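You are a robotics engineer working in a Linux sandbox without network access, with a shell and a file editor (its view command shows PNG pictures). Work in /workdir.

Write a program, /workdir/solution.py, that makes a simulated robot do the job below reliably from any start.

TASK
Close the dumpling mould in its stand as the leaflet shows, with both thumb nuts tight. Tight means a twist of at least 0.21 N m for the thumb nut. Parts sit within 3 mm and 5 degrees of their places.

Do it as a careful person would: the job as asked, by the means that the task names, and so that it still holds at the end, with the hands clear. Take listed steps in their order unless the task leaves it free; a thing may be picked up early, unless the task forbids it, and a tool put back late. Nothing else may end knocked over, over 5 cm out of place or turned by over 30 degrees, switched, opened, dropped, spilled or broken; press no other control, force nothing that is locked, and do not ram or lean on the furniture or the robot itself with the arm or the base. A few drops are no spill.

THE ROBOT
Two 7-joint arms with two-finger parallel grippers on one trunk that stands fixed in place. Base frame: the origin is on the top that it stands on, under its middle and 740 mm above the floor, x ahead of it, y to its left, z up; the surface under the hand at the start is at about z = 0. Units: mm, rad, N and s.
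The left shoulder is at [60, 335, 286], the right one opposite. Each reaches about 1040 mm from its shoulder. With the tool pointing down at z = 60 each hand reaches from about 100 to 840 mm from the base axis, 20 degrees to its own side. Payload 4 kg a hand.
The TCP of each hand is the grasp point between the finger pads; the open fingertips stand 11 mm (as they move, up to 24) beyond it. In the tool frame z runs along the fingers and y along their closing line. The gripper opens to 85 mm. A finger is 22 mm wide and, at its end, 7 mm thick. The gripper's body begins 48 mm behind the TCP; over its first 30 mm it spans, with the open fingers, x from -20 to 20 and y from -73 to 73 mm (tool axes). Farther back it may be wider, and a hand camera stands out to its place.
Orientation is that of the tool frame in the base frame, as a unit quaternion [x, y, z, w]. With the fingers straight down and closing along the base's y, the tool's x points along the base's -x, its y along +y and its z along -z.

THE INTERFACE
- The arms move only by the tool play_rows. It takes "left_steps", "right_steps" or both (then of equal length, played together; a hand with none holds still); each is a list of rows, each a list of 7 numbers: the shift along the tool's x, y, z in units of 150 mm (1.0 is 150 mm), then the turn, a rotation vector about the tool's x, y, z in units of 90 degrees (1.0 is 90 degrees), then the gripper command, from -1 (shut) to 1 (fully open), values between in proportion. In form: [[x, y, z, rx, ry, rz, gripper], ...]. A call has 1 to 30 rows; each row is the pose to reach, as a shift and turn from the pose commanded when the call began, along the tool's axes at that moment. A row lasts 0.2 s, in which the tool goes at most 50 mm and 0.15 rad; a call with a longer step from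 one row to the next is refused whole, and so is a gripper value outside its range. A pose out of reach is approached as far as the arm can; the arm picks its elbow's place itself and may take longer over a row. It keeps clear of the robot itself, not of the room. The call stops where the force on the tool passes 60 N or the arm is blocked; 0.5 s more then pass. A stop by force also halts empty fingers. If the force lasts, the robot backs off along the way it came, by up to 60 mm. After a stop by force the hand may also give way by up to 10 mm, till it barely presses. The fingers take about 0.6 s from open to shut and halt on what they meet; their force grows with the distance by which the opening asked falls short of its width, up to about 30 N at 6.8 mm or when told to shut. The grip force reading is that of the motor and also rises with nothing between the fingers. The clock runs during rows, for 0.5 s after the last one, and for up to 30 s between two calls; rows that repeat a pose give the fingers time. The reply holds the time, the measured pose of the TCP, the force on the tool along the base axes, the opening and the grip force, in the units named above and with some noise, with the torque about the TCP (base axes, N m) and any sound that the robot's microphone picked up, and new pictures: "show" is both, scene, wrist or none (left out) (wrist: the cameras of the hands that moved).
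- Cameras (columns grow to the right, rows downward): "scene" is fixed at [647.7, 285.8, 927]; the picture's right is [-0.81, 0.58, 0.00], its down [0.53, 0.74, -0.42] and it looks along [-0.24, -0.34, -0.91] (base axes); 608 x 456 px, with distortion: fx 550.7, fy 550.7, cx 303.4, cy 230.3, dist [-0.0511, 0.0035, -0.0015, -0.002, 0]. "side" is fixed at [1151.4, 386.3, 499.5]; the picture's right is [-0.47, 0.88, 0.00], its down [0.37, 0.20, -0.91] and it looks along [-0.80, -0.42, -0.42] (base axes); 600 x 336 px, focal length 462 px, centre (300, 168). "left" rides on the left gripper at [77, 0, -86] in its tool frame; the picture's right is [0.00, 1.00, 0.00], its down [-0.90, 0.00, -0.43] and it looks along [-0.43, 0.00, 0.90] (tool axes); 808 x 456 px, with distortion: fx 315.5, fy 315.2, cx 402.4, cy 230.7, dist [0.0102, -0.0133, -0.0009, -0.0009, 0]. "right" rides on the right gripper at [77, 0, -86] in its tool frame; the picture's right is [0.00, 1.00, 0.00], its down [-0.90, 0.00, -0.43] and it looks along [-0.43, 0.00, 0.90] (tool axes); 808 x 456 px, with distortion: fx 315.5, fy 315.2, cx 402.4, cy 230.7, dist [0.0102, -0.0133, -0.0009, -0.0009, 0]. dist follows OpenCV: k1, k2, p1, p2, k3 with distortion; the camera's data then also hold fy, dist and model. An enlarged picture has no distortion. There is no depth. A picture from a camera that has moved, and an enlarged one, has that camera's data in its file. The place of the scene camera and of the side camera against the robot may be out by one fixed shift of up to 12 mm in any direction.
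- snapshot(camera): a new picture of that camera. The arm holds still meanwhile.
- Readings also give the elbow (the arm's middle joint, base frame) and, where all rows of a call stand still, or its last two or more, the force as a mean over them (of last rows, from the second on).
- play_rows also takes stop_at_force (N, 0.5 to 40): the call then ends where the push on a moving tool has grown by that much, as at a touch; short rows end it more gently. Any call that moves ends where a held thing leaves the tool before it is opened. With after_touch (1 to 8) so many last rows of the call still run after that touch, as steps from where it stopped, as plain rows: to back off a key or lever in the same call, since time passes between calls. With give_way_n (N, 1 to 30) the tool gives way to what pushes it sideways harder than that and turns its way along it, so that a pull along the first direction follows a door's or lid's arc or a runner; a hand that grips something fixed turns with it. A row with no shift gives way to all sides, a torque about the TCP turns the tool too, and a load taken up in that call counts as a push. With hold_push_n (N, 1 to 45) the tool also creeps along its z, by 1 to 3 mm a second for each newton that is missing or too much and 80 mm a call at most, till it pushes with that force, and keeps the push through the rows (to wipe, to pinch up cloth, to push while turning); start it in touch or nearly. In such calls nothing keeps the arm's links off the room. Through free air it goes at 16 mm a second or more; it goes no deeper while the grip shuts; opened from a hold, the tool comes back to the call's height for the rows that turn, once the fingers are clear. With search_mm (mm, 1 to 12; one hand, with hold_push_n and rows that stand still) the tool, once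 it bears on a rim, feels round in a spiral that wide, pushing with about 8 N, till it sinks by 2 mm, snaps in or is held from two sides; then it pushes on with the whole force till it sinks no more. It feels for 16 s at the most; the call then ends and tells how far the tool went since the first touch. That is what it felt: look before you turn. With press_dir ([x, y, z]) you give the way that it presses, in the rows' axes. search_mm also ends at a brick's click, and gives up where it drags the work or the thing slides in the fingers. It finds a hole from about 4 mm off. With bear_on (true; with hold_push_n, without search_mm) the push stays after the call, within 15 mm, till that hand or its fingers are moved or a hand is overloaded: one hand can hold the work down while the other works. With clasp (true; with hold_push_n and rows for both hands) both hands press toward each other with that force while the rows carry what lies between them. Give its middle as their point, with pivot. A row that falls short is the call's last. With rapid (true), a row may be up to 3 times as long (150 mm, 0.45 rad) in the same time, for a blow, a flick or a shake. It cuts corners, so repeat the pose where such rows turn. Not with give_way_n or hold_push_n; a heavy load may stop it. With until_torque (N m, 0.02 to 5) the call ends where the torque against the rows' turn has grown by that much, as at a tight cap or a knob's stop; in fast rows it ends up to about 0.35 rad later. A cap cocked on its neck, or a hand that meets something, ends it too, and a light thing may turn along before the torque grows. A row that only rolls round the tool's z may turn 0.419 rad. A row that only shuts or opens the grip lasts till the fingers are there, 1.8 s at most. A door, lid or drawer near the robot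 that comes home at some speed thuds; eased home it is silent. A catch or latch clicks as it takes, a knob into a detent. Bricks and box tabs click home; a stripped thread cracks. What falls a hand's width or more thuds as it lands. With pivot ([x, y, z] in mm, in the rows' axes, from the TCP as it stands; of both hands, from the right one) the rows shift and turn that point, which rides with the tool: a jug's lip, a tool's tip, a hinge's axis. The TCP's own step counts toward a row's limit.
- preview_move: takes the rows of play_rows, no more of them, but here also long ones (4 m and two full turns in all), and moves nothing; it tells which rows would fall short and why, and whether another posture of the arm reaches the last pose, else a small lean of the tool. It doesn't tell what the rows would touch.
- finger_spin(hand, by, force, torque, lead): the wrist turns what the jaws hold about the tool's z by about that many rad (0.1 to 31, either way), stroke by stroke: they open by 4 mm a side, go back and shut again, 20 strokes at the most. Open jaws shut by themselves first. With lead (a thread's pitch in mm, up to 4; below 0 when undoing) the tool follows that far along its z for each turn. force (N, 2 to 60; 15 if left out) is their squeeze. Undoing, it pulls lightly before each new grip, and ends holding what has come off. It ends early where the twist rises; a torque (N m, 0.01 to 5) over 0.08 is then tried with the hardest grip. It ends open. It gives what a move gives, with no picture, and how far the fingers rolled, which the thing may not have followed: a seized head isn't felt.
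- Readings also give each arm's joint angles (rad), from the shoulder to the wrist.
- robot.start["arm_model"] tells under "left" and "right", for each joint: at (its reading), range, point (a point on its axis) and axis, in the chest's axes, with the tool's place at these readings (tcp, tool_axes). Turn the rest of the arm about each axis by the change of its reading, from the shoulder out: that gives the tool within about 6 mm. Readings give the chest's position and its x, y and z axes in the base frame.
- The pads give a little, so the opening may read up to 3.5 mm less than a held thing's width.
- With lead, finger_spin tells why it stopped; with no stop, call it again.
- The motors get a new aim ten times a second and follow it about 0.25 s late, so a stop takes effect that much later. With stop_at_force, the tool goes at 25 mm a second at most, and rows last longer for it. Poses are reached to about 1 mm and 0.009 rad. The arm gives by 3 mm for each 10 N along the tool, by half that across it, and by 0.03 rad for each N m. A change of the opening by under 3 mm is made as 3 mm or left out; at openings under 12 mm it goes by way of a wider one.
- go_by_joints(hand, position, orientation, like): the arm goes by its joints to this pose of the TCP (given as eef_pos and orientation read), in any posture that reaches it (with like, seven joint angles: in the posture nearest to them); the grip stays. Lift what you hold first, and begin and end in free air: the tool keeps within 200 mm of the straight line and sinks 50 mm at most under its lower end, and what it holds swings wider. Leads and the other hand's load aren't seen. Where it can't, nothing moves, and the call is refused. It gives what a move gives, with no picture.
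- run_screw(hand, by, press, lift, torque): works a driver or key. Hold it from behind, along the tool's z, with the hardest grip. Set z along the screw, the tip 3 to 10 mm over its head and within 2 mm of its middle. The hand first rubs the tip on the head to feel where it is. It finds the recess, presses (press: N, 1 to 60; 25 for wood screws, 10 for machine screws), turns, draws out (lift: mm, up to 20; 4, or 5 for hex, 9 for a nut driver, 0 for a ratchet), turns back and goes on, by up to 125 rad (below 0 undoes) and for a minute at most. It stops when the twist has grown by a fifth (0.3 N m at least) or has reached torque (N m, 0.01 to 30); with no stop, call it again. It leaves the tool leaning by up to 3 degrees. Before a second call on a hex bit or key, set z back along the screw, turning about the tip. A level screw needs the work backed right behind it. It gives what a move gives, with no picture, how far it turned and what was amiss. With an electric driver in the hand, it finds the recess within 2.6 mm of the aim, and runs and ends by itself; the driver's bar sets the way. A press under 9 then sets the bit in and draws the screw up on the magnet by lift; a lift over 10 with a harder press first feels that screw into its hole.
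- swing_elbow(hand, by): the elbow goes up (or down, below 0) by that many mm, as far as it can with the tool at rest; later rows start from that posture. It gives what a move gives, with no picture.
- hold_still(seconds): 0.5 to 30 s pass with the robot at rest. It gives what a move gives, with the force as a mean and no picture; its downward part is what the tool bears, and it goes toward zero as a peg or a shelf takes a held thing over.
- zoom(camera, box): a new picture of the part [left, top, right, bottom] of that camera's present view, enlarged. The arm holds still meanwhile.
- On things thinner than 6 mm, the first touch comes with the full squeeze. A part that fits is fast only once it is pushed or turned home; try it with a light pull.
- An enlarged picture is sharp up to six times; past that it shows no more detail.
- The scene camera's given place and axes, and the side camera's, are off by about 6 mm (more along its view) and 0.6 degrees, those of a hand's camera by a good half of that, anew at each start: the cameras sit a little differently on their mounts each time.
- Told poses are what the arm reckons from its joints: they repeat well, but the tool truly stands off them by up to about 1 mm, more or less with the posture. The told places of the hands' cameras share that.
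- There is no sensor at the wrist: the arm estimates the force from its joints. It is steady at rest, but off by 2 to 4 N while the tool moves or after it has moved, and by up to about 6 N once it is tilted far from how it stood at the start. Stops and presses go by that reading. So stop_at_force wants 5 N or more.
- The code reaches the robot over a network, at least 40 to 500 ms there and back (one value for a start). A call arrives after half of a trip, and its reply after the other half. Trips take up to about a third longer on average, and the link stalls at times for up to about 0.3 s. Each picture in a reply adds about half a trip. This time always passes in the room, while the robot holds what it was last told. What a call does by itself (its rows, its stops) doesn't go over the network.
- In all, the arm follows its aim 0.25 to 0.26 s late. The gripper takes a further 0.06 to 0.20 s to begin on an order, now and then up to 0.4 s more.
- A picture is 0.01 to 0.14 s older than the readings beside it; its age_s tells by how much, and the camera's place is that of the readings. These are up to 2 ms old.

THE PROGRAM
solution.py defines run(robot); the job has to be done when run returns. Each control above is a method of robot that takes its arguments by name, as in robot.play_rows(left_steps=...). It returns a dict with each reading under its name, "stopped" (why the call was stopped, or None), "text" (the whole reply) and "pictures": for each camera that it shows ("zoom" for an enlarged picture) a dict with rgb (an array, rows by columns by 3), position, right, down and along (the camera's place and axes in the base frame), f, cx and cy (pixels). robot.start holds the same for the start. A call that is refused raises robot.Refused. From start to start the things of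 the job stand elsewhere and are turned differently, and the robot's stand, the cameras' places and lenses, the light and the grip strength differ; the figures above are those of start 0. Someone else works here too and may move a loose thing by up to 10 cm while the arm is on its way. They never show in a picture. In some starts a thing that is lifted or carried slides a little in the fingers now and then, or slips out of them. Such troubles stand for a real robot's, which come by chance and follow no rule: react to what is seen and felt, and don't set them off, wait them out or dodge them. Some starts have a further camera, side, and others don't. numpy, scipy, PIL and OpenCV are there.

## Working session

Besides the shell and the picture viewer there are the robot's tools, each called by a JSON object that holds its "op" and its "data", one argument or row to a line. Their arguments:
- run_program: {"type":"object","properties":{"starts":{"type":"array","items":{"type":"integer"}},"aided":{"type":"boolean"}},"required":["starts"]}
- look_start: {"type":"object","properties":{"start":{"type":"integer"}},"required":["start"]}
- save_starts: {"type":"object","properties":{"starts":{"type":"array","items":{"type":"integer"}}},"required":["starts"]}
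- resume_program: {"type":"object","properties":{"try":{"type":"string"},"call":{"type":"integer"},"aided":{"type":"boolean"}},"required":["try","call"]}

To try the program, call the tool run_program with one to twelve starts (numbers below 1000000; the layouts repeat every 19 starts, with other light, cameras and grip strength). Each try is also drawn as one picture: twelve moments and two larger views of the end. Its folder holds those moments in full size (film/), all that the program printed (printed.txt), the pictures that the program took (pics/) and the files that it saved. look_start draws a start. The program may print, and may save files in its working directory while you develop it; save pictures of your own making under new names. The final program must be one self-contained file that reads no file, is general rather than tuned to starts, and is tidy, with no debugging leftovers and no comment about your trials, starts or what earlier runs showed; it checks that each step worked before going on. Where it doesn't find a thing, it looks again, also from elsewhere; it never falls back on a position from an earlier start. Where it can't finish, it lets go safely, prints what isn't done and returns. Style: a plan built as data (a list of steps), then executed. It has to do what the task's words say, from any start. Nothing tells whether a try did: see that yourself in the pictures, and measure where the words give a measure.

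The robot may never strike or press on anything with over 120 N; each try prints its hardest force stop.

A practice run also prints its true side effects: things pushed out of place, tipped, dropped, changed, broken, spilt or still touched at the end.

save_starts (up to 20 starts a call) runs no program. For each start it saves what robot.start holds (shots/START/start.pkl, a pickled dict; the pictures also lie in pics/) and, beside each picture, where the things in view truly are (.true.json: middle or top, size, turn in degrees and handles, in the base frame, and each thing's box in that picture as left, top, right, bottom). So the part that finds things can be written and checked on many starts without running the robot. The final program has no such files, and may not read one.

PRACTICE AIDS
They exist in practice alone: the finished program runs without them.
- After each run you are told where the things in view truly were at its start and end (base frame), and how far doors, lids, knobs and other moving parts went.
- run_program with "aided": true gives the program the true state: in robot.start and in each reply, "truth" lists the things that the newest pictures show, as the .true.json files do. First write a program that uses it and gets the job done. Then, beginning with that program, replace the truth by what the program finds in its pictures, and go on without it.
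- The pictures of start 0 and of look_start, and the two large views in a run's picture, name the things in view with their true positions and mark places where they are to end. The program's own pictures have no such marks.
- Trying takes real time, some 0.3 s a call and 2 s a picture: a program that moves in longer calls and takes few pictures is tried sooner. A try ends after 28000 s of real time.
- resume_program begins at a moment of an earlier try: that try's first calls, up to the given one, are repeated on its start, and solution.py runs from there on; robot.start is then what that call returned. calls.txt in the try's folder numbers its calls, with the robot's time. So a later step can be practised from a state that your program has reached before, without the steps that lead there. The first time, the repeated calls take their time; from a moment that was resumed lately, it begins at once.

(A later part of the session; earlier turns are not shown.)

```bash
cd /workdir/dev; cat src/5_cell.py
```

```text
# ---------------------------------------------------------------- the work cell

# seat: (x, z, yaw) in the stand's frame; path: the (x, z) stations that lead there.
Part = namedtuple("Part", "name shape seat path")
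# tool: its pose in the part's frame; rest: how the part can be set down; seats: whether it can go in its seat.
Grasp = namedtuple("Grasp", "tool width margin cost rest seats")

WORK_AREA, WORK_RADIUS = (520, 40), 520
VANTAGES = [None, (380, 140), (380, -140), (620, 0)]  # the scene camera, then places for a hand to look from
PITCH, THREAD, STROKE, TIGHT = 1.25, 7.5, 110 * DEG, 0.21
NUT_GRIP = 30
MOST_LEAN = 62 * DEG
DETOUR = 6  # what it costs, among the drawbacks of a grasp, to set the part down and take it again
ON_TABLE = np.array([6, 6, 0.3, 0.002, 0.002, 0.2])
UNCALIBRATED = ON_TABLE + (0, 0, 4, 0.006, 0.006, 0)
ANY_WAY = np.array([6, 6, 6, 0.1, 0.1, 0.1])
IN_SEAT = np.array([1.2, 1.2, 3, 0.015, 0.015, 0.03])
UNMOVED = np.array([0.7, 0.7, 0.3, 0.002, 0.002, 0.004])
NUDGES = [(0, 0), (0, 0), (0.7, 0), (0, 0.8), (0, -0.8), (-0.7, 0), (1.2, 0.6), (1.2, -0.6),
          (0, 1.5), (0, -1.5), (-1.2, 0.6), (-1.2, -0.6)]


def seat_of(part):
    x, z, yaw = part.seat
    return pose(x, 0, z, yaw)


def turns_of(shape, hold):
    """The turns about its own axis with which a held part may go into its seat."""
    if shape is NUT:
        return [pose(yaw=side + STROKE / 2 - heading(inv(hold))) for side in (0, math.pi)]
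    return [np.eye(4), HALF_TURN] if shape is PLATE else [np.eye(4)]


def resting(shape, tool, width):
    """The most upright way (tumbles to go, pose) in which a part held so can be set down, or None."""
    for tumbles, stances in enumerate(shape.stances):
        for stance in sorted(stances, key=lambda stance: (stance @ tool)[2, 2]):
            if tilt_of(stance @ tool @ DOWN) > MOST_LEAN:
                break
            points = apply(stance, shape.points)
            rest = pose(*-points[:, :2].mean(0), -points[:, 2].min()) @ stance
            if cloud(rest @ tool, width + 10)[:, 2].min() > 1:
                return tumbles, rest
    return None


@lru_cache(maxsize=None)
def grasps(shape):
    """The ways to hold a part, the best first; leaning ones serve to reach far or to stand it up."""
    found = []
    for pinch, lean, side, short in itertools.product(shape.pinches, range(-168, 181, 12), (0, 4, -4, 7, -7), (0, 3)):
        tool = (pinch.frame @ DOWN @ turn(y=lean * DEG)
                @ pose(side, 0, pinch.reach - short - finger_tip(pinch.width)))
        way = resting(shape, tool, pinch.width)
        if way and (shape is not PLATE or room(tool, pinch.width + 4, [Body(np.eye(4), [SLAB])]) > 1.5):
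            seats = pinch.seats and lean == side == short == 0
            cost = pinch.cost + abs(lean) / 20 + abs(side) / 4 + short / 3 + DETOUR * (way[0] + (not seats))
            found += [Grasp(tool, pinch.width, margin, cost + (margin < 18), way[1], seats) for margin in (18, 9)]
    return sorted(found, key=lambda grasp: grasp.cost)


def is_open(frame, grasp, bodies):
    """Whether there is room to hold a part with this pose in this way."""
    tool = frame @ grasp.tool
    return tilt_of(tool @ DOWN) < MOST_LEAN and room(tool, grasp.width, [TABLE, *bodies]) > 1


class Cell:
    """The two arms, and what is known about the things on the table."""

    def __init__(self, robot, parts):
        self.robot, self.parts = robot, parts
        self.arms = [Arm(robot, hand) for hand in ("left", "right")]
        self.active = None
        self.leaflet = self.stand = None
        self.vantages = itertools.cycle(VANTAGES)
        self.found, self.loose, self.seated, self.tight = [], [], [], []
        self.setbacks = []  # (arm, way of holding) with which a part had to be put back

    # ------------------------------------------------------------ what is where

    def contents(self, stand, but=None):
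        return [body(part.shape, stand @ seat_of(part)) for part in self.seated if part is not but]

    def fixtures(self, but=None):
        """The leaflet, the stand and what is in it."""
        bodies = [body(LEAFLET, self.leaflet)]
        return bodies if self.stand is None else [*bodies, body(STAND, self.stand), *self.contents(self.stand, but)]

    def obstacles(self, but=None):
        return self.fixtures() + [body(shape, frame) for shape, frame in self.loose if frame is not but]

    def alike(self, shape, but=None):
        """What shows or mirrors a part's colour without being the part that is sought."""
        marks = [Solid((x - 13, x + 13), (y - 8, y + 8), (FLOOR - 1, FLOOR))
                 for colour, (x, y) in MARKS.items() if colour == shape.colour]
        frames = [self.stand @ seat_of(part) @ pose(z=z) for part in self.seated if part.shape is shape for z in (0, 7)]
        frames += [frame for frame in self.places(shape) if frame is not but]
        return (grown([Body(self.stand, marks + POSTS), *(body(shape, frame) for frame in frames)], 1.5)
                + grown([body(LEAFLET, self.leaflet)], 10))

    def places(self, shape):
        return [frame for kind, frame in self.loose if kind is shape]

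    def missing(self, shape):
        """How many things of this shape are neither seated nor held."""
        held = [arm.load for arm in self.arms if arm.load]
        return (sum(part.shape is shape for part in self.parts)
                - sum(thing.shape is shape for thing in self.seated + held))

    def is_astray(self, shape):
        return len(self.places(shape)) < self.missing(shape)

    def forget(self, place):
        self.loose = [(shape, frame) for shape, frame in self.loose if frame is not place]

    def spot(self, shape, view):
        """Rough places of upright parts, from a picture taken far off."""
        places = search(shape, [view], WORK_AREA, WORK_RADIUS, 3 if shape is NUT else 5, self.fixtures(),
                        self.missing(shape))
        return [frame for score, frame in places if score > (0.15 if shape.is_half else 0.4)]

    def detect(self, shape, view, around):
        """Exact places of upright parts on the table, from a hand's picture."""
        known, count, found = self.fixtures(), self.missing(shape), []
        for score, guess in search(shape, [view], around, 220, 2.5, known, count + 1) if count else ():
            if score > 0.3:
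                guesses = [guess, *(guess @ twin for twin in shape.twins)]
                result = best_of(fit(shape, view, guess, ON_TABLE, known, reach=5) for guess in guesses)
                if (result.quality > 0.6 and result.count > 0.4 * len(shape.edges(view.eye))
                        and clearance(apply(result.frame, shape.points), known) > -6):
                    found.append(result.frame)
        return found[:count]

    def refresh(self, view, around):
        """Bring the loose parts that this picture shows up to date; returns them."""
        seen = []
        for shape in (PINK, BLUE, PLATE, NUT):
            for frame in self.detect(shape, view, around):
                stale = [old for old in self.places(shape) if not any(old is new for _, new in seen)]
                old = min(stale, key=lambda old: apart(old, frame), default=None)
                if old is not None and (not self.is_astray(shape) or apart(old, frame) < 28):
                    self.forget(old)
                self.loose.append((shape, frame))
                seen.append(self.loose[-1])
        return seen

    # ------------------------------------------------------------ getting about

    def reach(self, arm, goals, but=None):
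        """Take the arm to the first of these poses to which there is a clear way; False if there is none."""
        if self.active not in (None, arm):
            self.park(self.active)
        arm.lift_elbow()
        bodies, opening = self.obstacles(but) + arm.neighbours, arm.gap if arm.load else arm.opening
        all_known = not any(self.is_astray(part.shape) for part in self.parts)
        goals = (goal for goal in goals
                 if room(goal, opening, bodies, arm.load) > 2 and arm.wrist_at(goal, bodies) is not None)
        for goal in itertools.islice(goals, 6):
            for route in itertools.islice(clear_routes(arm, goal, bodies), 3):
                route = lowered(arm, route, bodies) if arm.load and all_known else route
                if arm.can_follow(route):
                    self.active = arm
                    if arm.follow(route) > 1.0:
                        arm.glide(goal)
                    return True
        return False

    def travel(self, arm, goals):
        if not self.reach(arm, goals):
            arm.hitches += 1
            raise Trouble(f"the {arm.hand} arm has no clear way to its goal")

    def park(self, arm):
        """Swing an arm out to its own side."""
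        if norm(arm.tool[:2, 3] - arm.berth[:2]) > 20:
            (x0, y0, _), (x1, y1, _) = np.array([arm.tool[:3, 3], arm.berth]) - arm.chain.shoulder
            yaw = heading(arm.aim) + math.atan2(y1, x1) - math.atan2(y0, x0)
            if not self.reach(arm, [pose(*arm.berth, yaw + k * 45 * DEG) @ DOWN for k in (0, 1, -1, 2, -2)]):
                arm.unwind()
        if self.active is arm:
            self.active = None

    def viewpoints(self, arm, place, yaws, aside=0.0):
        """Tool poses from which the camera looks down on a place, or from aside of it."""
        out = place[:3, 3] - arm.chain.shoulder
        axis = np.array([out[1], -out[0], 0]) / norm(out[:2])
        for lean, yaw in itertools.product(np.array([0, 12, 24, 36]) * DEG, yaws):
            yield (pose(*place[:2, 3]) @ turn(*(lean * axis)) @ pose(z=CRUISE / math.cos(lean), yaw=yaw)
                   @ DOWN @ pose(x=aside))

    def nearest_arm(self, *places):
        """The arm that reaches all the places best; the one at work if that will do."""
        def awkwardness(arm):
            spans = [norm(place[:2, 3] - arm.chain.shoulder[:2]) for place in places]
            return (sum(max(0, span - 680) + 5 * max(0, 275 - span) + 0.01 * span for span in spans)
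                    + 10 * (arm is not self.active))
        return min(self.arms, key=awkwardness)

    def overview(self, vantage):
        """A picture of the table, from the scene camera or from a hand held high over a place."""
        if vantage is None:
            for arm in sorted(self.arms, key=lambda arm: arm is not self.active):
                self.park(arm)
            return View(self.robot.snapshot(camera="scene")["pictures"]["scene"])
        arm = self.nearest_arm(pose(*vantage))
        self.travel(arm, [pose(*vantage, 350, yaw) @ DOWN for yaw in nearest_first(arm, CLOCK)])
        return arm.look()

    # ------------------------------------------------------------ the leaflet and the stand

    def find_leaflet(self):
        """Find the leaflet before the arms go anywhere, since it stands in their way."""
        for height in (0, 420):
            for arm in self.arms if height else ():
                arm.glide(raised(arm.aim, height))
            views = [View(self.robot.snapshot(camera="scene")["pictures"]["scene"])]
            views += [arm.look() for arm in self.arms]
            score, frame = search(LEAFLET, views, (480, 0), WORK_RADIUS, 12)[0]
            if score > 0.2:
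                frame = search(LEAFLET, views, frame[:2, 3], 40, 4)[0][1]
                score, closer = search(LEAFLET, views[1:], frame[:2, 3], 8, 4)[0]
                return closer if score > 0.35 else frame
        raise Trouble("the leaflet can't be found")

    def look_over(self, _):
        """Find the leaflet, the stand and the rough places of the parts; each time from elsewhere."""
        if self.leaflet is None:
            self.leaflet = self.find_leaflet()
        self.stand, self.loose = None, []
        view = self.overview(next(self.vantages))
        score, stand = search(STAND, [view], WORK_AREA, WORK_RADIUS, 5, self.fixtures())[0]
        if score < 0.55:
            raise Trouble("the stand can't be found")
        self.stand = stand
        self.loose = [(shape, frame) for shape in (PINK, BLUE, PLATE, NUT) for frame in self.spot(shape, view)]
        self.calibrate(self.nearest_arm(stand, *self.places(PINK)))
        self.found.append(STAND)

    def sight_stand(self, view, known=()):
        """Bring the stand's pose up to date from a hand's picture."""
        def attempt(guess, doubt, reach):
            return fit(STAND, view, guess, doubt, known + grown(self.contents(guess), 2), reach)

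        known = [body(LEAFLET, self.leaflet), *grown(known, 2)]
        doubt = UNCALIBRATED if view.mount is None else ON_TABLE
        result = attempt(self.stand, UNMOVED, 2)
        if view.mount is None or result.quality < 0.7:
            guess = search(STAND, [view], self.stand[:2, 3], 160, 2.5, known)[0][1]
            heights = (0, 6, -6, 12, -12) if view.mount is None else (0,)
            results = [result, *(attempt(frame @ pose(z=z), doubt, 6)
                                 for frame in (self.stand, guess, guess @ HALF_TURN) for z in heights)]
            results = [result for result in results if result.count > 30 and marks_agree(view, result.frame) > -0.5]
            if not results or best_of(results).quality < 0.55:
                raise Trouble("the stand is not where it was")
            result = max(results, key=lambda result: result.quality + 0.1 * math.cos(
                yaw_of(result.frame) - yaw_of(self.stand)))
        self.stand = pose(*result.frame[:2, 3], 0, yaw_of(result.frame))
        return result

    def calibrate(self, arm):
        """Learn how the arm's camera sits, from three views of the stand."""
        arm.opening, sightings = 85, []
        yaw, way = heading(arm.aim), arm.freer_way()
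        for _ in range(3):
            self.travel(arm, self.viewpoints(arm, self.stand, [yaw, yaw + 0.5, yaw - 0.5]))
            view = arm.look()
            sightings.append((view, self.sight_stand(view)))
            yaw = heading(arm.aim) + way * 80 * DEG
        mount, stand, misfit = calibrate(sightings)
        if misfit > 0.6 or not self.seated and sum(marks_agree(view, stand) for view, _ in sightings) < 1:
            raise Trouble("the views of the stand don't agree")
        arm.mount, self.stand = mount, stand

    # ------------------------------------------------------------ finding a loose part

    def guesses(self, shape):
        """Places to look for a part: where it was last known, then wherever an overview shows its colour."""
        if self.active and self.is_astray(shape):
            yield pose(*self.active.tool[:2, 3])
        yield from sorted(self.places(shape), key=lambda frame: apart(frame, self.stand))
        for vantage in VANTAGES:
            view = self.overview(vantage)
            yield from self.spot(shape, view)
            share, point = blot(shape, [view], WORK_AREA, 400, [15], self.alike(shape))
            if share > 0.15:
                yield pose(*point[:2])
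< truncated lines 289-401 >
                return arm, grasp, direct
            tried.append((arm, grasp.tool))
            if len(tried) > 12:
                arm.hitches += 1
                break
        raise Trouble(f"there is no way to take hold of the {part.name}")

    def check_unmoved(self, arm, shape, frame):
        """Make sure from close by that a part is still there; returns its pose."""
        view, known, level = arm.look(), self.obstacles(frame), abs(frame[2, 2]) > math.cos(25 * DEG)
        result = fit(shape, view, frame, ON_TABLE if level else ANY_WAY / 2, known)
        if result.quality > (0.5 if level else 0.65) and apart(result.frame, frame) < (4 if level else 6):
            return result.frame if level else frame
        middle = apply(frame, shape.solids[0].middle)
        if overlap(shape, frame, [Silhouette(view, shape, middle, known, self.alike(shape, frame))]) < 0.65:
            raise Trouble(f"the {shape.name} has moved")
        return frame

    def boss_up(self, arm, frame):
        """The pose of a nut that passed for upright, if a close look shows it upside down; else None."""
        view = arm.look()
        upright, over = (fit(NUT, view, guess, ON_TABLE, self.obstacles(frame), reach=5)
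                         for guess in (frame, frame @ NUT.twins[0]))
        return over.frame if over.quality > max(0.4, upright.quality - 0.25) else None

    def pick(self, arm, shape, frame, grasp):
        """Take a part up, making sure on the way that it is still there."""
        frame[:] = self.check_unmoved(arm, shape, frame)
        arm.glide(frame @ grasp.tool @ pose(z=-38))
        if not arm.feel(frame @ grasp.tool, step=5):
            raise Trouble(f"the fingers met something beside the {shape.name}")
        self.check_unmoved(arm, shape, frame)
        arm.grip(0)
        if abs(arm.gap - grasp.width) > 3.5:
            raise Trouble(f"the fingers missed the {shape.name}")
        self.forget(frame)
        arm.load = Load(shape, inv(arm.tool) @ frame, grasp)
        arm.follow(blend(arm.aim, pose(z=8) @ arm.aim @ pose(z=-19), 12))

    def sight_load(self, arm, view):
        """Bring up to date how the part lies in the fingers."""
        shape, hold = arm.load[:2]
        axes = np.abs(hold[:3, :3].T)
        doubt = np.r_[axes @ (4, 2, 4), axes @ (0.01, 0.1, 0.03)]
        slips = itertools.product((0, -12, 12), (0, 5, 10, -5), (0, -6, 6))
        results = []
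        for pitch, z, x in sorted(slips, key=lambda slip: norm(np.divide(slip, (2, 1, 1)))):
            guess = arm.tool @ pose(x, 0, z + 12) @ turn(y=pitch * DEG) @ pose(z=-12) @ hold
            results.append(fit(shape, view, guess, doubt, self.fixtures()))
            if results[-1].quality > 0.75:
                break
        result = best_of(results)
        if result.quality < 0.58:
            raise Trouble(f"it is unclear how the {shape.name} lies in the fingers")
        arm.load = arm.load._replace(hold=inv(arm.tool) @ result.frame)
        return body(shape, result.frame)

    def let_go(self, arm):
        arm.load = None
        arm.grip(min(85, arm.gap + 10))
        arm.follow(blend(arm.aim, arm.aim @ pose(z=-40), 20))

    def free_places(self, arm):
        """Poses on the open table for the held part, from which it can be taken up in a better way."""
        shape, hold, grasp = arm.load
        now, bodies = arm.aim @ hold, self.obstacles()
        yaw = heading(arm.aim) - heading(grasp.rest @ inv(hold))
        places = [pose(x, y, 0, yaw + k * 45 * DEG) @ grasp.rest
                  for x in range(240, 570, 30) for y in range(-240, 250, 30) for k in range(8)]

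        def cost(place):
            spans = [norm(place[:2, 3] - other.chain.shoulder[:2]) for other in self.arms]
            return (apart(place, now) + 60 * abs(wrap(heading(place @ inv(hold)) - heading(arm.aim)))
                    + 150 * abs(place[0, 2]) + sum(3 * max(0, span - 640) + 3 * max(0, 320 - span) for span in spans))

        places.sort(key=cost)
        sequels = list(itertools.islice((way for way in grasps(shape) if is_open(grasp.rest, way, [])), 4))
        for margin, place in itertools.product((45, 20), places):
            if (clearance(apply(place, shape.points), bodies) > margin
                    and room(place @ inv(hold), grasp.width + 10, bodies) > 10
                    and any(self.pick_choice(other, place, way) for way in sequels for other in self.arms)):
                yield place

    def put_down(self, arm):
        """Set the held part down on a free place of the table."""
        self.travel(arm, (pose(z=30) @ place @ inv(arm.load.hold) for place in self.free_places(arm)))
        place = pose(z=-30) @ arm.aim @ arm.load.hold
        arm.feel(pose(z=-33) @ arm.aim, step=4)
        self.loose.append((arm.load.shape, place))
        self.let_go(arm)
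        arm.rise()

    # ------------------------------------------------------------ assembling

    def in_seat(self, part, frame):
        """Whether a part with this pose is in its seat; a nut may be anywhere on its stud."""
        offset, middle = inv(self.stand @ seat_of(part)) @ frame, part.shape.solids[0].middle
        x, y, z = apply(offset, middle) - middle
        if part.shape is NUT:
            return math.hypot(x, y) < 2.5 and -4 < z < 14
        askew = abs(math.sin(yaw_of(offset))) if part.shape is PLATE else abs(yaw_of(offset))
        return math.hypot(x, y) < 2.5 and abs(z) < 4 and max(askew, tilt_of(offset)) < 4 * DEG

    def seat_height(self, view, part):
        """How far above its seat a picture shows a part; None if it isn't in it."""
        shape, seat, others = part.shape, self.stand @ seat_of(part), self.fixtures(but=part)
        result = best_of(fit(shape, view, seat @ pose(z=z), IN_SEAT, others, reach=3)
                         for z in ((0, 4, 8) if shape is NUT else (0,)))
        top = [point for point in shape.probes[0][2] if point[2] > shape.solids[0].middle[2]]
        share = view.share(shape.colour, apply(result.frame, top)) or 0
        if result.quality > 0.5 and share > 0.4 and self.in_seat(part, result.frame):
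            return result.frame[2, 3] - seat[2, 3]
        return None

    def look_at_stand(self, arm):
        self.travel(arm, self.viewpoints(arm, self.stand, nearest_first(arm, yaw_of(self.stand) + CLOCK[::6])))
        return arm.look()

    def has_got_in(self, part):
        """Whether a part that went astray at the stand is in its seat after all; it may have knocked a half out."""
        arm = self.active
        if arm is None or arm.mount is None or apart(arm.tool, self.stand) > 80 or not self.is_astray(part.shape):
            return False
        view = self.look_at_stand(arm)
        if self.seat_height(view, part) is not None:
            return True
        for half in self.seated if part.shape is not NUT else ():
            if blot(half.shape, [view], self.stand[:2, 3], 200, [20], self.alike(half.shape))[0] > 0.15:
                self.confirm(view, half)
        return False

    def fetch(self, part):
        """Get the part into a hand that can seat it; returns the arm, or None if it is in its seat already."""
        for _ in range(6):
            frame = self.find(part.shape)
            if self.in_seat(part, frame):
                self.forget(frame)
                return None
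            arm, grasp, direct = self.approach(part, frame)
            if part.shape is NUT and tilt_of(frame) < 25 * DEG and (over := self.boss_up(arm, frame)) is not None:
                frame[:] = over
                arm, grasp, direct = self.approach(part, frame)
            self.pick(arm, part.shape, frame, grasp)
            if direct:
                return arm
            self.put_down(arm)
        raise Trouble(f"the {part.name} can't be brought upright within reach")

    def stations(self, arm, part, spin, nudge=(0, 0)):
        """The tool's poses along a part's way into its seat."""
        return [self.stand @ pose(x + nudge[0], nudge[1], z, part.seat[2]) @ spin @ inv(arm.load.hold)
                for x, z in part.path]

    def sight_both(self, arm):
        view = arm.look()
        self.sight_stand(view, [self.sight_load(arm, view)])

    def bring(self, arm, part):
        """Hover with the part over its seat; returns the turn with which it will go in."""
        for _ in range(3):
            choice = self.seat_choice(arm, part, arm.load.hold, arm.load.grasp.width, arm.joints[6])
            if choice is None:
                raise Trouble(f"the {part.name} can't be seated as it is held")
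            hover = pose(z=12) @ self.stations(arm, part, choice[1])[0]
            if apart(hover, arm.aim) > 12 or abs(wrap(heading(hover) - heading(arm.aim))) > 0.3:
                self.travel(arm, [hover])
            else:
                arm.glide(hover)
            self.sight_both(arm)
            if apart(self.stations(arm, part, choice[1])[0], hover) < 4:
                return choice[1]
        raise Trouble(f"the {part.name} won't stay over its seat")

    def insert(self, arm, part):
        """Lead the part along its path, and try a little aside where it is blocked."""
        spin, reached, last = self.bring(arm, part), 0, len(part.path) - 1
        for tries, nudge in enumerate(NUDGES):
            if not arm.feel(self.stations(arm, part, spin, nudge)[reached], step=4):
                if tries and part.shape is NUT:
                    return  # the thread has caught it
                raise Trouble(f"something is in the way of the {part.name}")
            self.sight_both(arm)
            stations = self.stations(arm, part, spin, nudge)
            arm.glide(stations[reached])
            while arm.feel(stations[reached + 1]) and reached + 1 < last:
                reached += 1
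            if reached + 1 == last:
                self.sight_load(arm, arm.look())
                if (arm.tool @ arm.load.hold)[2, 3] < part.path[-1][1] + 3.0:
                    return
        raise Trouble(f"the {part.name} won't go into its seat")

    def confirm(self, view, part):
        """Make sure of a part that counts as seated; returns how far above its seat it stands."""
        self.sight_stand(view)
        height = self.seat_height(view, part)
        if height is None:
            self.seated.remove(part)
            raise Trouble(f"the {part.name} does not sit right")
        return height

    def place(self, part):
        """Put a part into its seat; a nut is set on its stud and given a first turn."""
        arm = None if self.has_got_in(part) else self.fetch(part)
        if arm:
            self.insert(arm, part)
            if part.shape is NUT:
                arm.roll(STROKE)
            self.let_go(arm)
        self.seated.append(part)
        if arm:
            arm.glide(raised(arm.aim))
            self.confirm(arm.look(), part)

    # ------------------------------------------------------------ tightening

    def reach_nut(self, part):
        """Put open fingers round a nut on its stud; returns the arm, its pose at the seat, and the height."""
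        hold = inv(pose(z=NUT_GRIP) @ DOWN)
        choices = [(choice[0] + (arm is not self.active), arm, choice[1]) for arm in self.arms
                   for choice in [self.seat_choice(arm, part, hold, NUT_WIDTH, arm.joints[6])] if choice]
        if not choices:
            raise Trouble(f"the {part.name} is out of reach")
        _, arm, spin = min(choices, key=lambda choice: choice[0])
        if arm.mount is None:
            self.calibrate(arm)
        arm.opening = NUT_WIDTH + 9
        self.travel(arm, [raised(self.stand @ seat_of(part) @ spin @ inv(hold))])
        arm.lift_elbow()
        height = self.confirm(arm.look(), part)
        seat = self.stand @ seat_of(part) @ spin @ inv(hold)
        arm.glide(pose(z=height + 18) @ seat, 15)
        if not arm.feel(pose(z=height) @ seat, step=5):
            raise Trouble(f"the fingers met something beside the {part.name}")
        return arm, seat, height

    def run_down(self, arm, seat, height):
        """Turn a nut, stroke by stroke, through all the thread that may be left."""
        goal = height - min(THREAD, height + 2.5)
        for _ in range(40):
            arm.regrip(pose(z=max(0.0, height)) @ seat, NUT_WIDTH)
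            arm.roll(STROKE)
            height -= PITCH * wrap(heading(seat) - heading(arm.tool)) / (2 * math.pi)
            if height <= goal:
                return
        raise Trouble("the wrist can't turn the nut")

    def wring(self, arm, seat):
        """Turn slowly on a seated nut with the pads slipping; returns whether it then bears the twist asked for."""
        for passes in range(1, 11):
            arm.regrip(seat, NUT_WIDTH)
            arm.roll(STROKE, step=2.5 * DEG)
            if passes >= 5:
                arm.regrip(seat, NUT_WIDTH)
                if arm.meets_twist(1.05 * TIGHT, PITCH):
                    return True
        return False

    def tighten(self, part):
        arm, seat, height = self.reach_nut(part)
        self.run_down(arm, seat, height)
        bears = self.wring(arm, seat)
        arm.glide(raised(arm.aim))
        if self.confirm(arm.look(), part) > 2.5:
            raise Trouble(f"the {part.name} has not come down on the plate")
        if bears:
            print(f"The {part.name} is down and bears a twist of {TIGHT} N m.")
        else:
            print(f"The {part.name} is down, but the pads slip before the twist reads {TIGHT} N m.")
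        self.tight.append(part)

    # ------------------------------------------------------------ after trouble, and at the end

    def lift(self, arm):
        """Raise a hand to the cruising height, without what is caught fast."""
        if arm.load and not arm.feel(pose(z=12) @ arm.aim, step=4):
            self.let_go(arm)
        if not arm.load:
            arm.grip(max(arm.opening, min(85, arm.gap + 10)))
        arm.rise()

    def recover(self, _):
        """Lift the hands and empty them safely; if a part had to be put back, check what it may have upset."""
        for arm in self.arms:
            if arm.tool[2, 3] < CRUISE - 5:
                self.lift(arm)
            if arm.hitches > bool(arm.load):
                arm.unwind()
            if arm.load:
                self.setbacks.append((arm, arm.load.grasp.tool))
                self.put_down(arm)
                if arm.hitches:
                    arm.unwind()
                if self.seated and self.seated[-1].shape is not NUT:
                    self.confirm(self.look_at_stand(arm), self.seated[-1])

    def withdraw(self, _):
        """Take the hands clear; what is still held is let go where it rests."""
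        for arm in sorted(self.arms, key=lambda arm: arm is not self.active):
            if arm.load:
                arm.feel(pose(z=-arm.tool[2, 3]) @ arm.aim, step=4)
                self.let_go(arm)
            if self.leaflet is not None:
                self.park(arm)
```

```bash
cd /workdir/dev; sed -n 278,405p src/5_cell.py
```

```text
    def guesses(self, shape):
        """Places to look for a part: where it was last known, then wherever an overview shows its colour."""
        if self.active and self.is_astray(shape):
            yield pose(*self.active.tool[:2, 3])
        yield from sorted(self.places(shape), key=lambda frame: apart(frame, self.stand))
        for vantage in VANTAGES:
            view = self.overview(vantage)
            yield from self.spot(shape, view)
            share, point = blot(shape, [view], WORK_AREA, 400, [15], self.alike(shape))
            if share > 0.15:
                yield pose(*point[:2])

    def inspect(self, arm, shape, guess):
        """Look down on a place; the exact pose of a part that stands upright on the table there, or None."""
        others, side = [frame for frame in self.places(shape) if apart(frame, guess) > 25], None
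        for _ in range(4):
            yaws = yaw_of(guess) + CLOCK[::6] if shape.is_half else heading(arm.aim) + CLOCK
            if not self.reach(arm, self.viewpoints(arm, guess, nearest_first(arm, yaws) if side is None else [side])):
                break
            view = arm.look()
            seen = [frame for kind, frame in self.refresh(view, guess[:2, 3])
                    if kind is shape and all(apart(frame, other) > 20 for other in others)]
            if not seen:
                break
            frame = min(seen, key=lambda frame: apart(frame, guess))
            near, guess = apart(frame, guess) < 45, frame
            if shape.is_half:
                if apply(inv(frame), view.eye)[0] > 0:
                    frame[:] = frame @ HALF_TURN
                square = near and abs(wrap(yaw_of(frame) - heading(arm.aim))) < 35 * DEG
                side = yaw_of(frame) + math.pi if square else None
            if near and (not shape.is_half or shows_mouth(view, shape, frame)):
                return frame
        self.forget(guess)
        return None

    def study(self, arm, shape, middle):
        """Go round a point; the pose of a part that lies there in whatever way, or None."""
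        alike, known = self.alike(shape), self.obstacles()
        arm.opening, views = 70, []
        for yaw in heading(arm.aim) + arm.freer_way() * CLOCK[::3]:
            if self.reach(arm, itertools.chain(*(self.viewpoints(arm, pose(*middle), yaw + CLOCK[[0, 1, -1]], aside)
                                                 for aside in (70, 20)))):
                views.append(arm.look())
        if len(views) < 2:
            return None
        middle = blot(shape, views, middle, 60, np.arange(2, 110, 4.0), alike)[1]
        score, frame = locate(shape, [Silhouette(view, shape, middle, known, alike) for view in views], [TABLE, *known])
        if shape is PLATE and score > 0.4:
            closer = best_of(fit(shape, view, frame, ANY_WAY, known, reach=8) for view in views)
            if closer.quality > 0.62 and closer.count > 90:
                score, frame = 1.0, closer.frame
        if score < 0.7:
            return None
        self.loose.append((shape, frame))
        return frame

    def find(self, shape):
        """The exact pose of a loose part of this shape."""
        for guess in self.guesses(shape):
            arm = self.nearest_arm(guess, self.stand)
            if arm.mount is None:
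                self.calibrate(arm)
            arm.opening = max(arm.opening, 50)
            frame = self.inspect(arm, shape, guess)
            if frame is None:
                share, middle = blot(shape, [arm.look()], guess[:2, 3], 200, [20], self.alike(shape))
                if share > 0.15:
                    frame = self.inspect(arm, shape, pose(*middle[:2], 0, heading(arm.aim)))
                    frame = self.study(arm, shape, middle) if frame is None else frame
            if frame is not None:
                return frame
        raise Trouble(f"the {shape.name} can't be found")

    # ------------------------------------------------------------ taking up and setting down

    def pick_choice(self, arm, frame, grasp):
        """The (cost, wrist angle) of taking a part this way; None if it can't be done."""
        tool, bodies = frame @ grasp.tool, self.obstacles(frame) + arm.neighbours
        if not is_open(frame, grasp, bodies):
            return None
        way = [pose(z=up) @ tool @ pose(z=-back) for back, up in ((0, 0), (19, 0), (38, 0), (38, 25), (38, 50))]
        gap = min(room(station, grasp.width + grasp.margin, bodies) for station in way)
        wrist = arm.wrist_at(tool, bodies) if gap > 2.5 else None
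        if wrist is None:
            return None
        setbacks = sum(other is arm and way is grasp.tool for other, way in self.setbacks)
        return (grasp.cost + strain(arm.joints[6], wrist) + max(0, 12 - gap) / 5
                + 1.5 * (arm is not self.active) + 3 * setbacks), wrist

    def seat_choice(self, arm, part, hold, width, before):
        """The best (cost, turn) for seating a part held like this, from a wrist angle; None if none."""
        choices, others, sweep = [], self.fixtures(but=part) + arm.neighbours, STROKE / 2 * (part.shape is NUT)
        for spin in turns_of(part.shape, hold):
            tool = self.stand @ seat_of(part) @ spin @ inv(hold)
            gap = min(room(station, width + 9, others) for station in [tool, *rolls(tool, 2 * sweep)])
            wrist = arm.wrist_at(tool @ pose(yaw=sweep), others) if gap > 0.5 else None
            if wrist is not None:
                choices.append((2 * strain(before, wrist, sweep) + max(0, 9 - gap) / 5, spin))
        return min(choices, key=lambda choice: choice[0], default=None)

    def grasp_choices(self, part, frame):
        """Ways (arm, grasp, direct) to take a part, the best first; unless direct, it is to be set down again."""
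        queue = []
        for grasp in grasps(part.shape):
            while queue and queue[0][0] <= grasp.cost:
                yield queue.pop(0)[1:]
            for arm in self.arms:
                if pick := self.pick_choice(arm, frame, grasp):
                    seat = grasp.seats and self.seat_choice(arm, part, inv(grasp.tool), grasp.width, pick[1])
                    queue.append((pick[0] + (seat[0] if seat else DETOUR * grasp.seats), arm, grasp, bool(seat)))
                    queue.sort(key=lambda choice: choice[0])
        yield from (choice[1:] for choice in queue)

    def approach(self, part, frame):
        """Bring open fingers close to a part; returns the choice for which that worked."""
        tried = []
        for arm, grasp, direct in self.grasp_choices(part, frame):
            if any(arm is other and norm(grasp.tool[:3, :3] - tool[:3, :3]) < 0.1 for other, tool in tried):
                continue
            if arm.mount is None:
                self.calibrate(arm)
            arm.opening = grasp.width + grasp.margin
            if self.reach(arm, [frame @ grasp.tool @ pose(z=-38)], but=frame):
                return arm, grasp, direct
            tried.append((arm, grasp.tool))
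            if len(tried) > 12:
                arm.hitches += 1
```

```bash
cd /workdir/dev; cat src/4_arms.py
```

```text
# ---------------------------------------------------------------- the arms

ROW_UNITS = np.array([150.0] * 3 + [math.pi / 2] * 3)
CRUISE, WIDE_BERTH, BERTH, LIMB = 145.0, 25.0, 16.0, 66.0

# hold: the part's pose in the tool frame.
Load = namedtuple("Load", "shape hold grasp")


def heading(tool):
    return yaw_of(tool @ DOWN)


def raised(tool, height=CRUISE):
    return pose(z=max(0.0, height - tool[2, 3])) @ tool


def steep(tool):
    """The pose itself or, if it leans far, the upright one with the same heading."""
    return tool if tilt_of(tool @ DOWN) < 26 * DEG else pose(*tool[:3, 3], heading(tool)) @ DOWN


def blend(a, b, step=40.0, spin=None):
    """Tool poses a row apart from a to b, turning by spin about the vertical."""
    if spin is None:
        spin = wrap(heading(b) - heading(a))
    shift, lean = b[:3, 3] - a[:3, 3], untwist(inv(pose(yaw=spin) @ a) @ b)[3:]
    count = math.ceil(max(1, norm(shift) / step, (abs(spin) + norm(lean)) / 0.14))
    poses = []
    for share in np.arange(1, count + 1) / count:
        poses.append(pose(yaw=share * spin) @ a @ turn(*(share * lean)))
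        poses[-1][:3, 3] = a[:3, 3] + share * shift
    return poses


def rolls(tool, angle, step=0.2):
    count = max(1, math.ceil(abs(angle) / step))
    return [tool @ pose(yaw=angle * k / count) for k in range(1, count + 1)]


class Chain:
    """An arm's joints, to tell beforehand how it would stand at a pose."""

    def __init__(self, start, hand):
        model, chest = start["arm_model"][hand], pose(*start["chest position"])
        chest[:3, :3] = np.array(start["chest axes"]).T
        self.home, self.limits = np.array(model["at"]), np.array(model["range"])
        self.points, self.axes = apply(chest, model["point"]), np.array(model["axis"]) @ chest[:3, :3].T
        self.axes /= norm(self.axes, axis=1)[:, None]
        tool = pose(*model["tcp"])
        tool[:3, :3] = np.array(model["tool_axes"]).T
        self.tool, self.shoulder = chest @ tool, self.points[1]
        self.winding = round(-self.axes[6] @ self.tool[:3, 2])  # last joint's turn per turn of the heading

    def forward(self, joints):
        """The tool's pose, and each joint's place and axis."""
        turns = Rotation.from_rotvec(self.axes * (joints - self.home)[:, None]).as_matrix()
        frame, points, axes = np.eye(4), [], []
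        for point, axis, rotation in zip(self.points, self.axes, turns):
            points.append(frame[:3, :3] @ point + frame[:3, 3])
            axes.append(frame[:3, :3] @ axis)
            step = pose(*(point - rotation @ point))
            step[:3, :3] = rotation
            frame = frame @ step
        return frame @ self.tool, np.array(points), np.array(axes)

    def solve(self, joints, target, mobility=1.0):
        """Joint angles by the least motion from the given ones, the last joint unlimited.

        None if the pose is out of reach, or needs a wrist so straight that it might flip.
        """
        low, high = self.limits[:6].T + np.array([[0.05, 0.05, 0.05, 0.33, 0.05, 0.05], [-0.05] * 6])
        joints = joints.copy()
        for _ in range(60):
            tool, points, axes = self.forward(joints)
            error = np.r_[target[:3, 3] - tool[:3, 3], 300 * untwist(target @ inv(tool))[3:]]
            if norm(error) < 0.5:
                return joints if joints[5] > 0.08 + 0.5 * tilt_of(target @ DOWN) and abs(joints[4]) < 1.9 else None
            slopes = np.vstack([np.cross(axes, tool[:3, 3] - points).T, 300 * axes.T]) * mobility
            error *= min(1, 120 / norm(error))
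            joints += slopes.T @ np.linalg.solve(slopes @ slopes.T + 100 * np.eye(6), error) * mobility
            joints[:6] = np.clip(joints[:6], low, high)
        return None

    def posture(self, tool):
        """The joint angles for a pose with the elbow at its highest, or None."""
        joints, mobility = np.array([0, 0.7, 0, 1.4, 0, 1.0, 0]), np.array([1, 1, 0, 1, 1, 1, 1])
        nearby = self.shoulder + (tool[:3, 3] - self.shoulder) * 550 / norm(tool[:2, 3] - self.shoulder[:2])
        joints = self.solve(joints, pose(*nearby[:2], CRUISE, heading(tool)) @ DOWN, mobility)
        if joints is not None:
            joints[6] = wrap(joints[6])
            joints = self.solve(joints, tool, mobility)
        return joints

    def limbs(self, joints):
        """Points along the upper arm and the forearm."""
        shoulder, elbow, wrist = self.forward(joints)[1][[1, 3, 5]]
        return np.vstack([np.linspace(shoulder, elbow, 10), np.linspace(elbow, wrist, 10)])

    def droop(self, joints):
        """How much higher the elbow could stand with the tool at rest."""
        elbow, wrist = self.forward(joints)[1][[3, 5]] - self.shoulder
        axis = wrist / norm(wrist)
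        out = elbow - (elbow @ axis) * axis
        return norm(out) * norm(axis[:2]) - out[2]


class Arm:
    """One arm with its gripper and its camera."""

    def __init__(self, robot, hand):
        self.robot, self.hand, self.chain = robot, hand, Chain(robot.start, hand)
        self.note(robot.start)
        self.aim, self.opening, self.mount, self.load = self.tool, self.gap, None, None
        self.hitches = 0  # moves that failed since the arm last took up a plain posture
        x, y, _ = self.chain.shoulder
        self.berth = (x + 260, y + math.copysign(325, y), 380)
        self.neighbours = [Body(np.eye(4), MAST), Body(pose(x, -y), COLUMN)]

    def note(self, reply):
        self.tool = pose(*reply[f"{self.hand}_eef_pos"])
        self.tool[:3, :3] = Rotation.from_quat(reply[f"{self.hand}_orientation"]).as_matrix()
        self.joints = np.array(reply[f"{self.hand}_joint angles"])
        self.gap = reply[f"{self.hand}_finger_gap"]
        return reply.get("stopped")

    def rows(self, poses, openings):
        """The poses as rows; their turns count on past half a turn."""
        rows, last = [], np.zeros(3)
        for frame, opening in zip(poses, openings):
            step = untwist(inv(self.aim) @ frame)
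            if norm(step[3:] - last) > math.pi:
                step[3:] *= 1 - 2 * math.pi / norm(step[3:])
            rows.append([*(step / ROW_UNITS).tolist(), min(1.0, opening / 42.5 - 1)])
            last = step[3:]
        return {f"{self.hand}_steps": rows}

    def can_follow(self, poses):
        """Ask the robot whether it would get through the poses."""
        poses = poses[::-math.ceil(len(poses) / 30)][::-1]
        return "fall short" not in self.robot.preview_move(**self.rows(poses, [self.opening] * 30))["text"]

    def play(self, poses, openings=None, **guards):
        """Pass through poses that are a row apart; returns why it stopped, if it did."""
        openings = openings or [self.opening] * len(poses)
        self.opening = openings[-1]
        for first in range(0, len(poses), 21):
            batch = poses[first:first + 21]
            reply = self.robot.play_rows(**self.rows(batch, openings[first:]), **guards)
            stopped = self.note(reply)
            self.aim = self.tool if stopped else batch[-1]
            error = untwist(inv(self.aim) @ self.tool)
            if norm(error[:3]) > 12 or norm(error[3:]) > 0.12:
                stopped = "it fell short of its goal"
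                if "out of reach" in reply["text"]:
                    self.aim = self.tool
            if self.load and self.gap < self.load.grasp.width - 6:
                name, self.load = self.load.shape.name, None
                raise Trouble(f"the {name} slipped out of the fingers")
            if stopped:
                return stopped
        return None

    def follow(self, poses):
        """Move through free air, and keep the reckoned aim in step with the readings."""
        stopped = self.play(poses + poses[-1:])
        if stopped:
            self.hitches += 1
            raise Trouble(f"the {self.hand} arm was stopped: {stopped}")
        error = untwist(inv(self.aim) @ self.tool)
        shift, angle = norm(error[:3]), norm(error[3:])
        self.aim = self.aim @ twist(error * np.repeat([1 if shift > 1.6 else 0.35, 1 if angle > 0.015 else 0.35], 3))
        return shift

    def glide(self, target, step=40.0):
        """Go straight to a pose in free air."""
        for _ in range(3):
            if self.follow(blend(self.aim, target, step)) < 1.0:
                break

    def feel(self, target, step=2.0):
        """Creep to a pose; False if something is in the way."""
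        stopped = self.play(blend(self.aim, target, step) + [target], stop_at_force=9)
        return not stopped and norm(self.tool[:3, 3] - target[:3, 3]) < 3.0

    def rise(self):
        """Go up to the cruising height; an empty hand straightens on the way, where the arm allows."""
        upright = raised(pose(*self.aim[:3, 3], heading(self.aim)) @ DOWN)
        straighten = not self.load and self.chain.posture(upright) is not None
        self.play(blend(self.aim, upright if straighten else raised(self.aim), 20))

    def grip(self, opening):
        self.opening = opening
        self.note(self.robot.play_rows(**{f"{self.hand}_steps": [[0.0] * 6 + [min(1.0, opening / 42.5 - 1)]]}))

    def lift_elbow(self):
        droop = self.chain.droop(self.joints)
        if droop > 30 and steep(self.aim) is self.aim:
            self.note(self.robot.swing_elbow(hand=self.hand, by=droop - 5))

    def unwind(self):
        """Rise high over everything and go by the joints to a plain posture at the arm's own side."""
        self.play(blend(self.aim, raised(self.aim, 420)))
        goal = raised(pose(*self.berth, math.pi) @ DOWN, 420)
        self.note(self.robot.go_by_joints(
            hand=self.hand, position=goal[:3, 3].tolist(), like=self.chain.posture(goal).tolist(),
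            orientation=Rotation.from_matrix(goal[:3, :3]).as_quat().tolist()))
        self.aim, self.hitches = self.tool, 0

    def freer_way(self):
        """The sense, 1 or -1, in which the heading can turn the farther."""
        return -self.chain.winding * math.copysign(1, self.joints[6])

    def roll(self, angle, step=0.2):
        """Turn the tool about its own axis, as far as the wrist allows."""
        leeway = self.chain.limits[6, 1] + self.chain.winding * self.joints[6] - 0.1
        self.play(rolls(self.aim, np.clip(leeway, 0, angle), step))

    def meets_twist(self, torque, pitch):
        """Whether a held nut resists a short turn with this torque; the fingers end open."""
        stopped = self.note(self.robot.finger_spin(hand=self.hand, by=0.7, force=60, torque=torque, lead=pitch))
        self.aim, self.opening = self.tool, self.gap
        return "twist" in (stopped or "")

    def regrip(self, target, width):
        """Let go of a nut, roll back to the target and take hold again."""
        poses = [self.aim, *rolls(self.aim, wrap(heading(self.aim) - heading(target))), target]
        if self.play(poses + [target] * 2, [width + 9] * len(poses) + [0, 0]) or abs(self.gap - width) > 2.5:
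            raise Trouble("the fingers missed the nut")

    def look(self):
        picture = self.robot.snapshot(camera=self.hand)["pictures"][self.hand]
        return View(picture, self.mount, [Body(self.tool, gripper(self.gap))])

    def wrist_at(self, tool, bodies):
        """The last joint's angle at a pose; None if the arm can't stand so, clear of the bodies."""
        joints = self.chain.posture(tool)
        if joints is None or clearance(self.chain.limbs(joints), bodies) < LIMB:
            return None
        return wrap(joints[6])


def strain(before, wrist, sweep=0.0):
    """What speaks against turning the last joint to an angle, and then by sweep to either side."""
    return 0.15 * abs(wrist - before) + max(0.0, abs(wrist) + sweep - 2.3)


def nearest_first(arm, yaws):
    return sorted(yaws, key=lambda yaw: abs(wrap(yaw - heading(arm.aim))))


@lru_cache(maxsize=None)
def hand_points(opening):
    return np.vstack([solid.grid(7) for solid in gripper(opening)] + [solid.grid(16) for solid in WRIST])


def cloud(tool, opening, load=None):
    """Points all over a hand and what it holds."""
    points = hand_points(round(opening))
    return apply(tool, np.vstack([points, apply(load.hold, load.shape.points)]) if load else points)


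def room(tool, opening, bodies, load=None):
    """The least distance from a hand, and what it holds, to the bodies."""
    return clearance(cloud(tool, opening, load), bodies)


def routes(start, goal, spin):
    """Ways between two poses by the cruising height, the shortest first."""
    a, b = raised(start), raised(goal)
    vias = list(itertools.product((280, 400, 520), (-300, -150, 0, 150, 300), (CRUISE, 250, 380)))
    vias += [(*a[:2, 3], b[2, 3]), (*b[:2, 3], a[2, 3]), (*a[:2, 3], 380), (*b[:2, 3], 380)]
    vias.sort(key=lambda via: norm(via - a[:3, 3]) + norm(via - b[:3, 3]))
    for points in [(a[:3, 3], b[:3, 3]), *zip(vias, vias)]:
        before, after = (pose(*(point - end[:3, 3])) @ steep(end) for point, end in zip(points, (a, b)))
        yield (blend(start, a) + blend(a, before) + blend(before, after, spin=spin)
               + blend(after, b) + blend(b, goal))


def clear_routes(arm, goal, bodies):
    """Lists of poses that take the arm to the goal clear of the bodies."""
    def stances(poses):
        joints, found = arm.joints, []
        for tool in poses[2::3] + poses[-1:]:
            joints = arm.chain.solve(joints, tool)
            if joints is None or clearance(arm.chain.limbs(joints), bodies) < least_limb:
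                return None
            found.append(joints)
        return found

    def clear(poses):
        clouds = (cloud(tool, opening, arm.load) for tool in poses if tool[2, 3] > CRUISE - 1)
        return all(clearance(points, [thing]) > margin for points in clouds for thing, margin in margins)

    def margin_to(thing):
        at_ends = min(room(raised(tool), opening, [thing], arm.load) for tool in (arm.aim, goal))
        return min(WIDE_BERTH if thing.solids is LEAFLET.solids else 10, 0.7 * at_ends - 0.5)

    opening = arm.gap if arm.load else arm.opening
    margins = [(thing, margin_to(thing)) for thing in bodies]
    least_limb = min(LIMB, clearance(arm.chain.limbs(arm.joints), bodies) - 3)
    spin = wrap(heading(goal) - heading(arm.aim))
    for number, poses in enumerate(routes(arm.aim, goal, spin)):
        found = stances(poses)
        if found and abs(found[-1][6]) > math.pi:
            unwound = spin - arm.chain.winding * math.copysign(2 * math.pi, found[-1][6])
            poses = next(itertools.islice(routes(arm.aim, goal, unwound), number, None))
            found = stances(poses)
        if found and clear(poses):
            yield [tool for tool, last in zip(poses, [arm.aim] + poses) if norm(tool - last) > 1e-6] or [goal]


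def lowered(arm, route, bodies):
    """The same way with the load carried no higher than it needs to be."""
    def sunk(tool):
        points, height = cloud(tool, arm.gap, arm.load) - (0, 0, 8), tool[2, 3]
        while points[:, 2].min() > WIDE_BERTH and clearance(points, bodies) > BERTH:
            points, height = points - (0, 0, 8), height - 8
        return height

    level = [tool for tool in [arm.aim, *route] if tool[2, 3] > CRUISE - 1]
    level = level[:1] + [tool for a, b in zip(level, level[1:]) for tool in blend(a, b, 21)]
    heights = [sunk(tool) for tool in level]
    stops = [pose(z=max(heights[max(0, k - 1):k + 2]) - tool[2, 3]) @ tool for k, tool in enumerate(level)]
    return [tool for a, b in zip([arm.aim, *stops], [*stops, route[-1]]) for tool in blend(a, b)]
```

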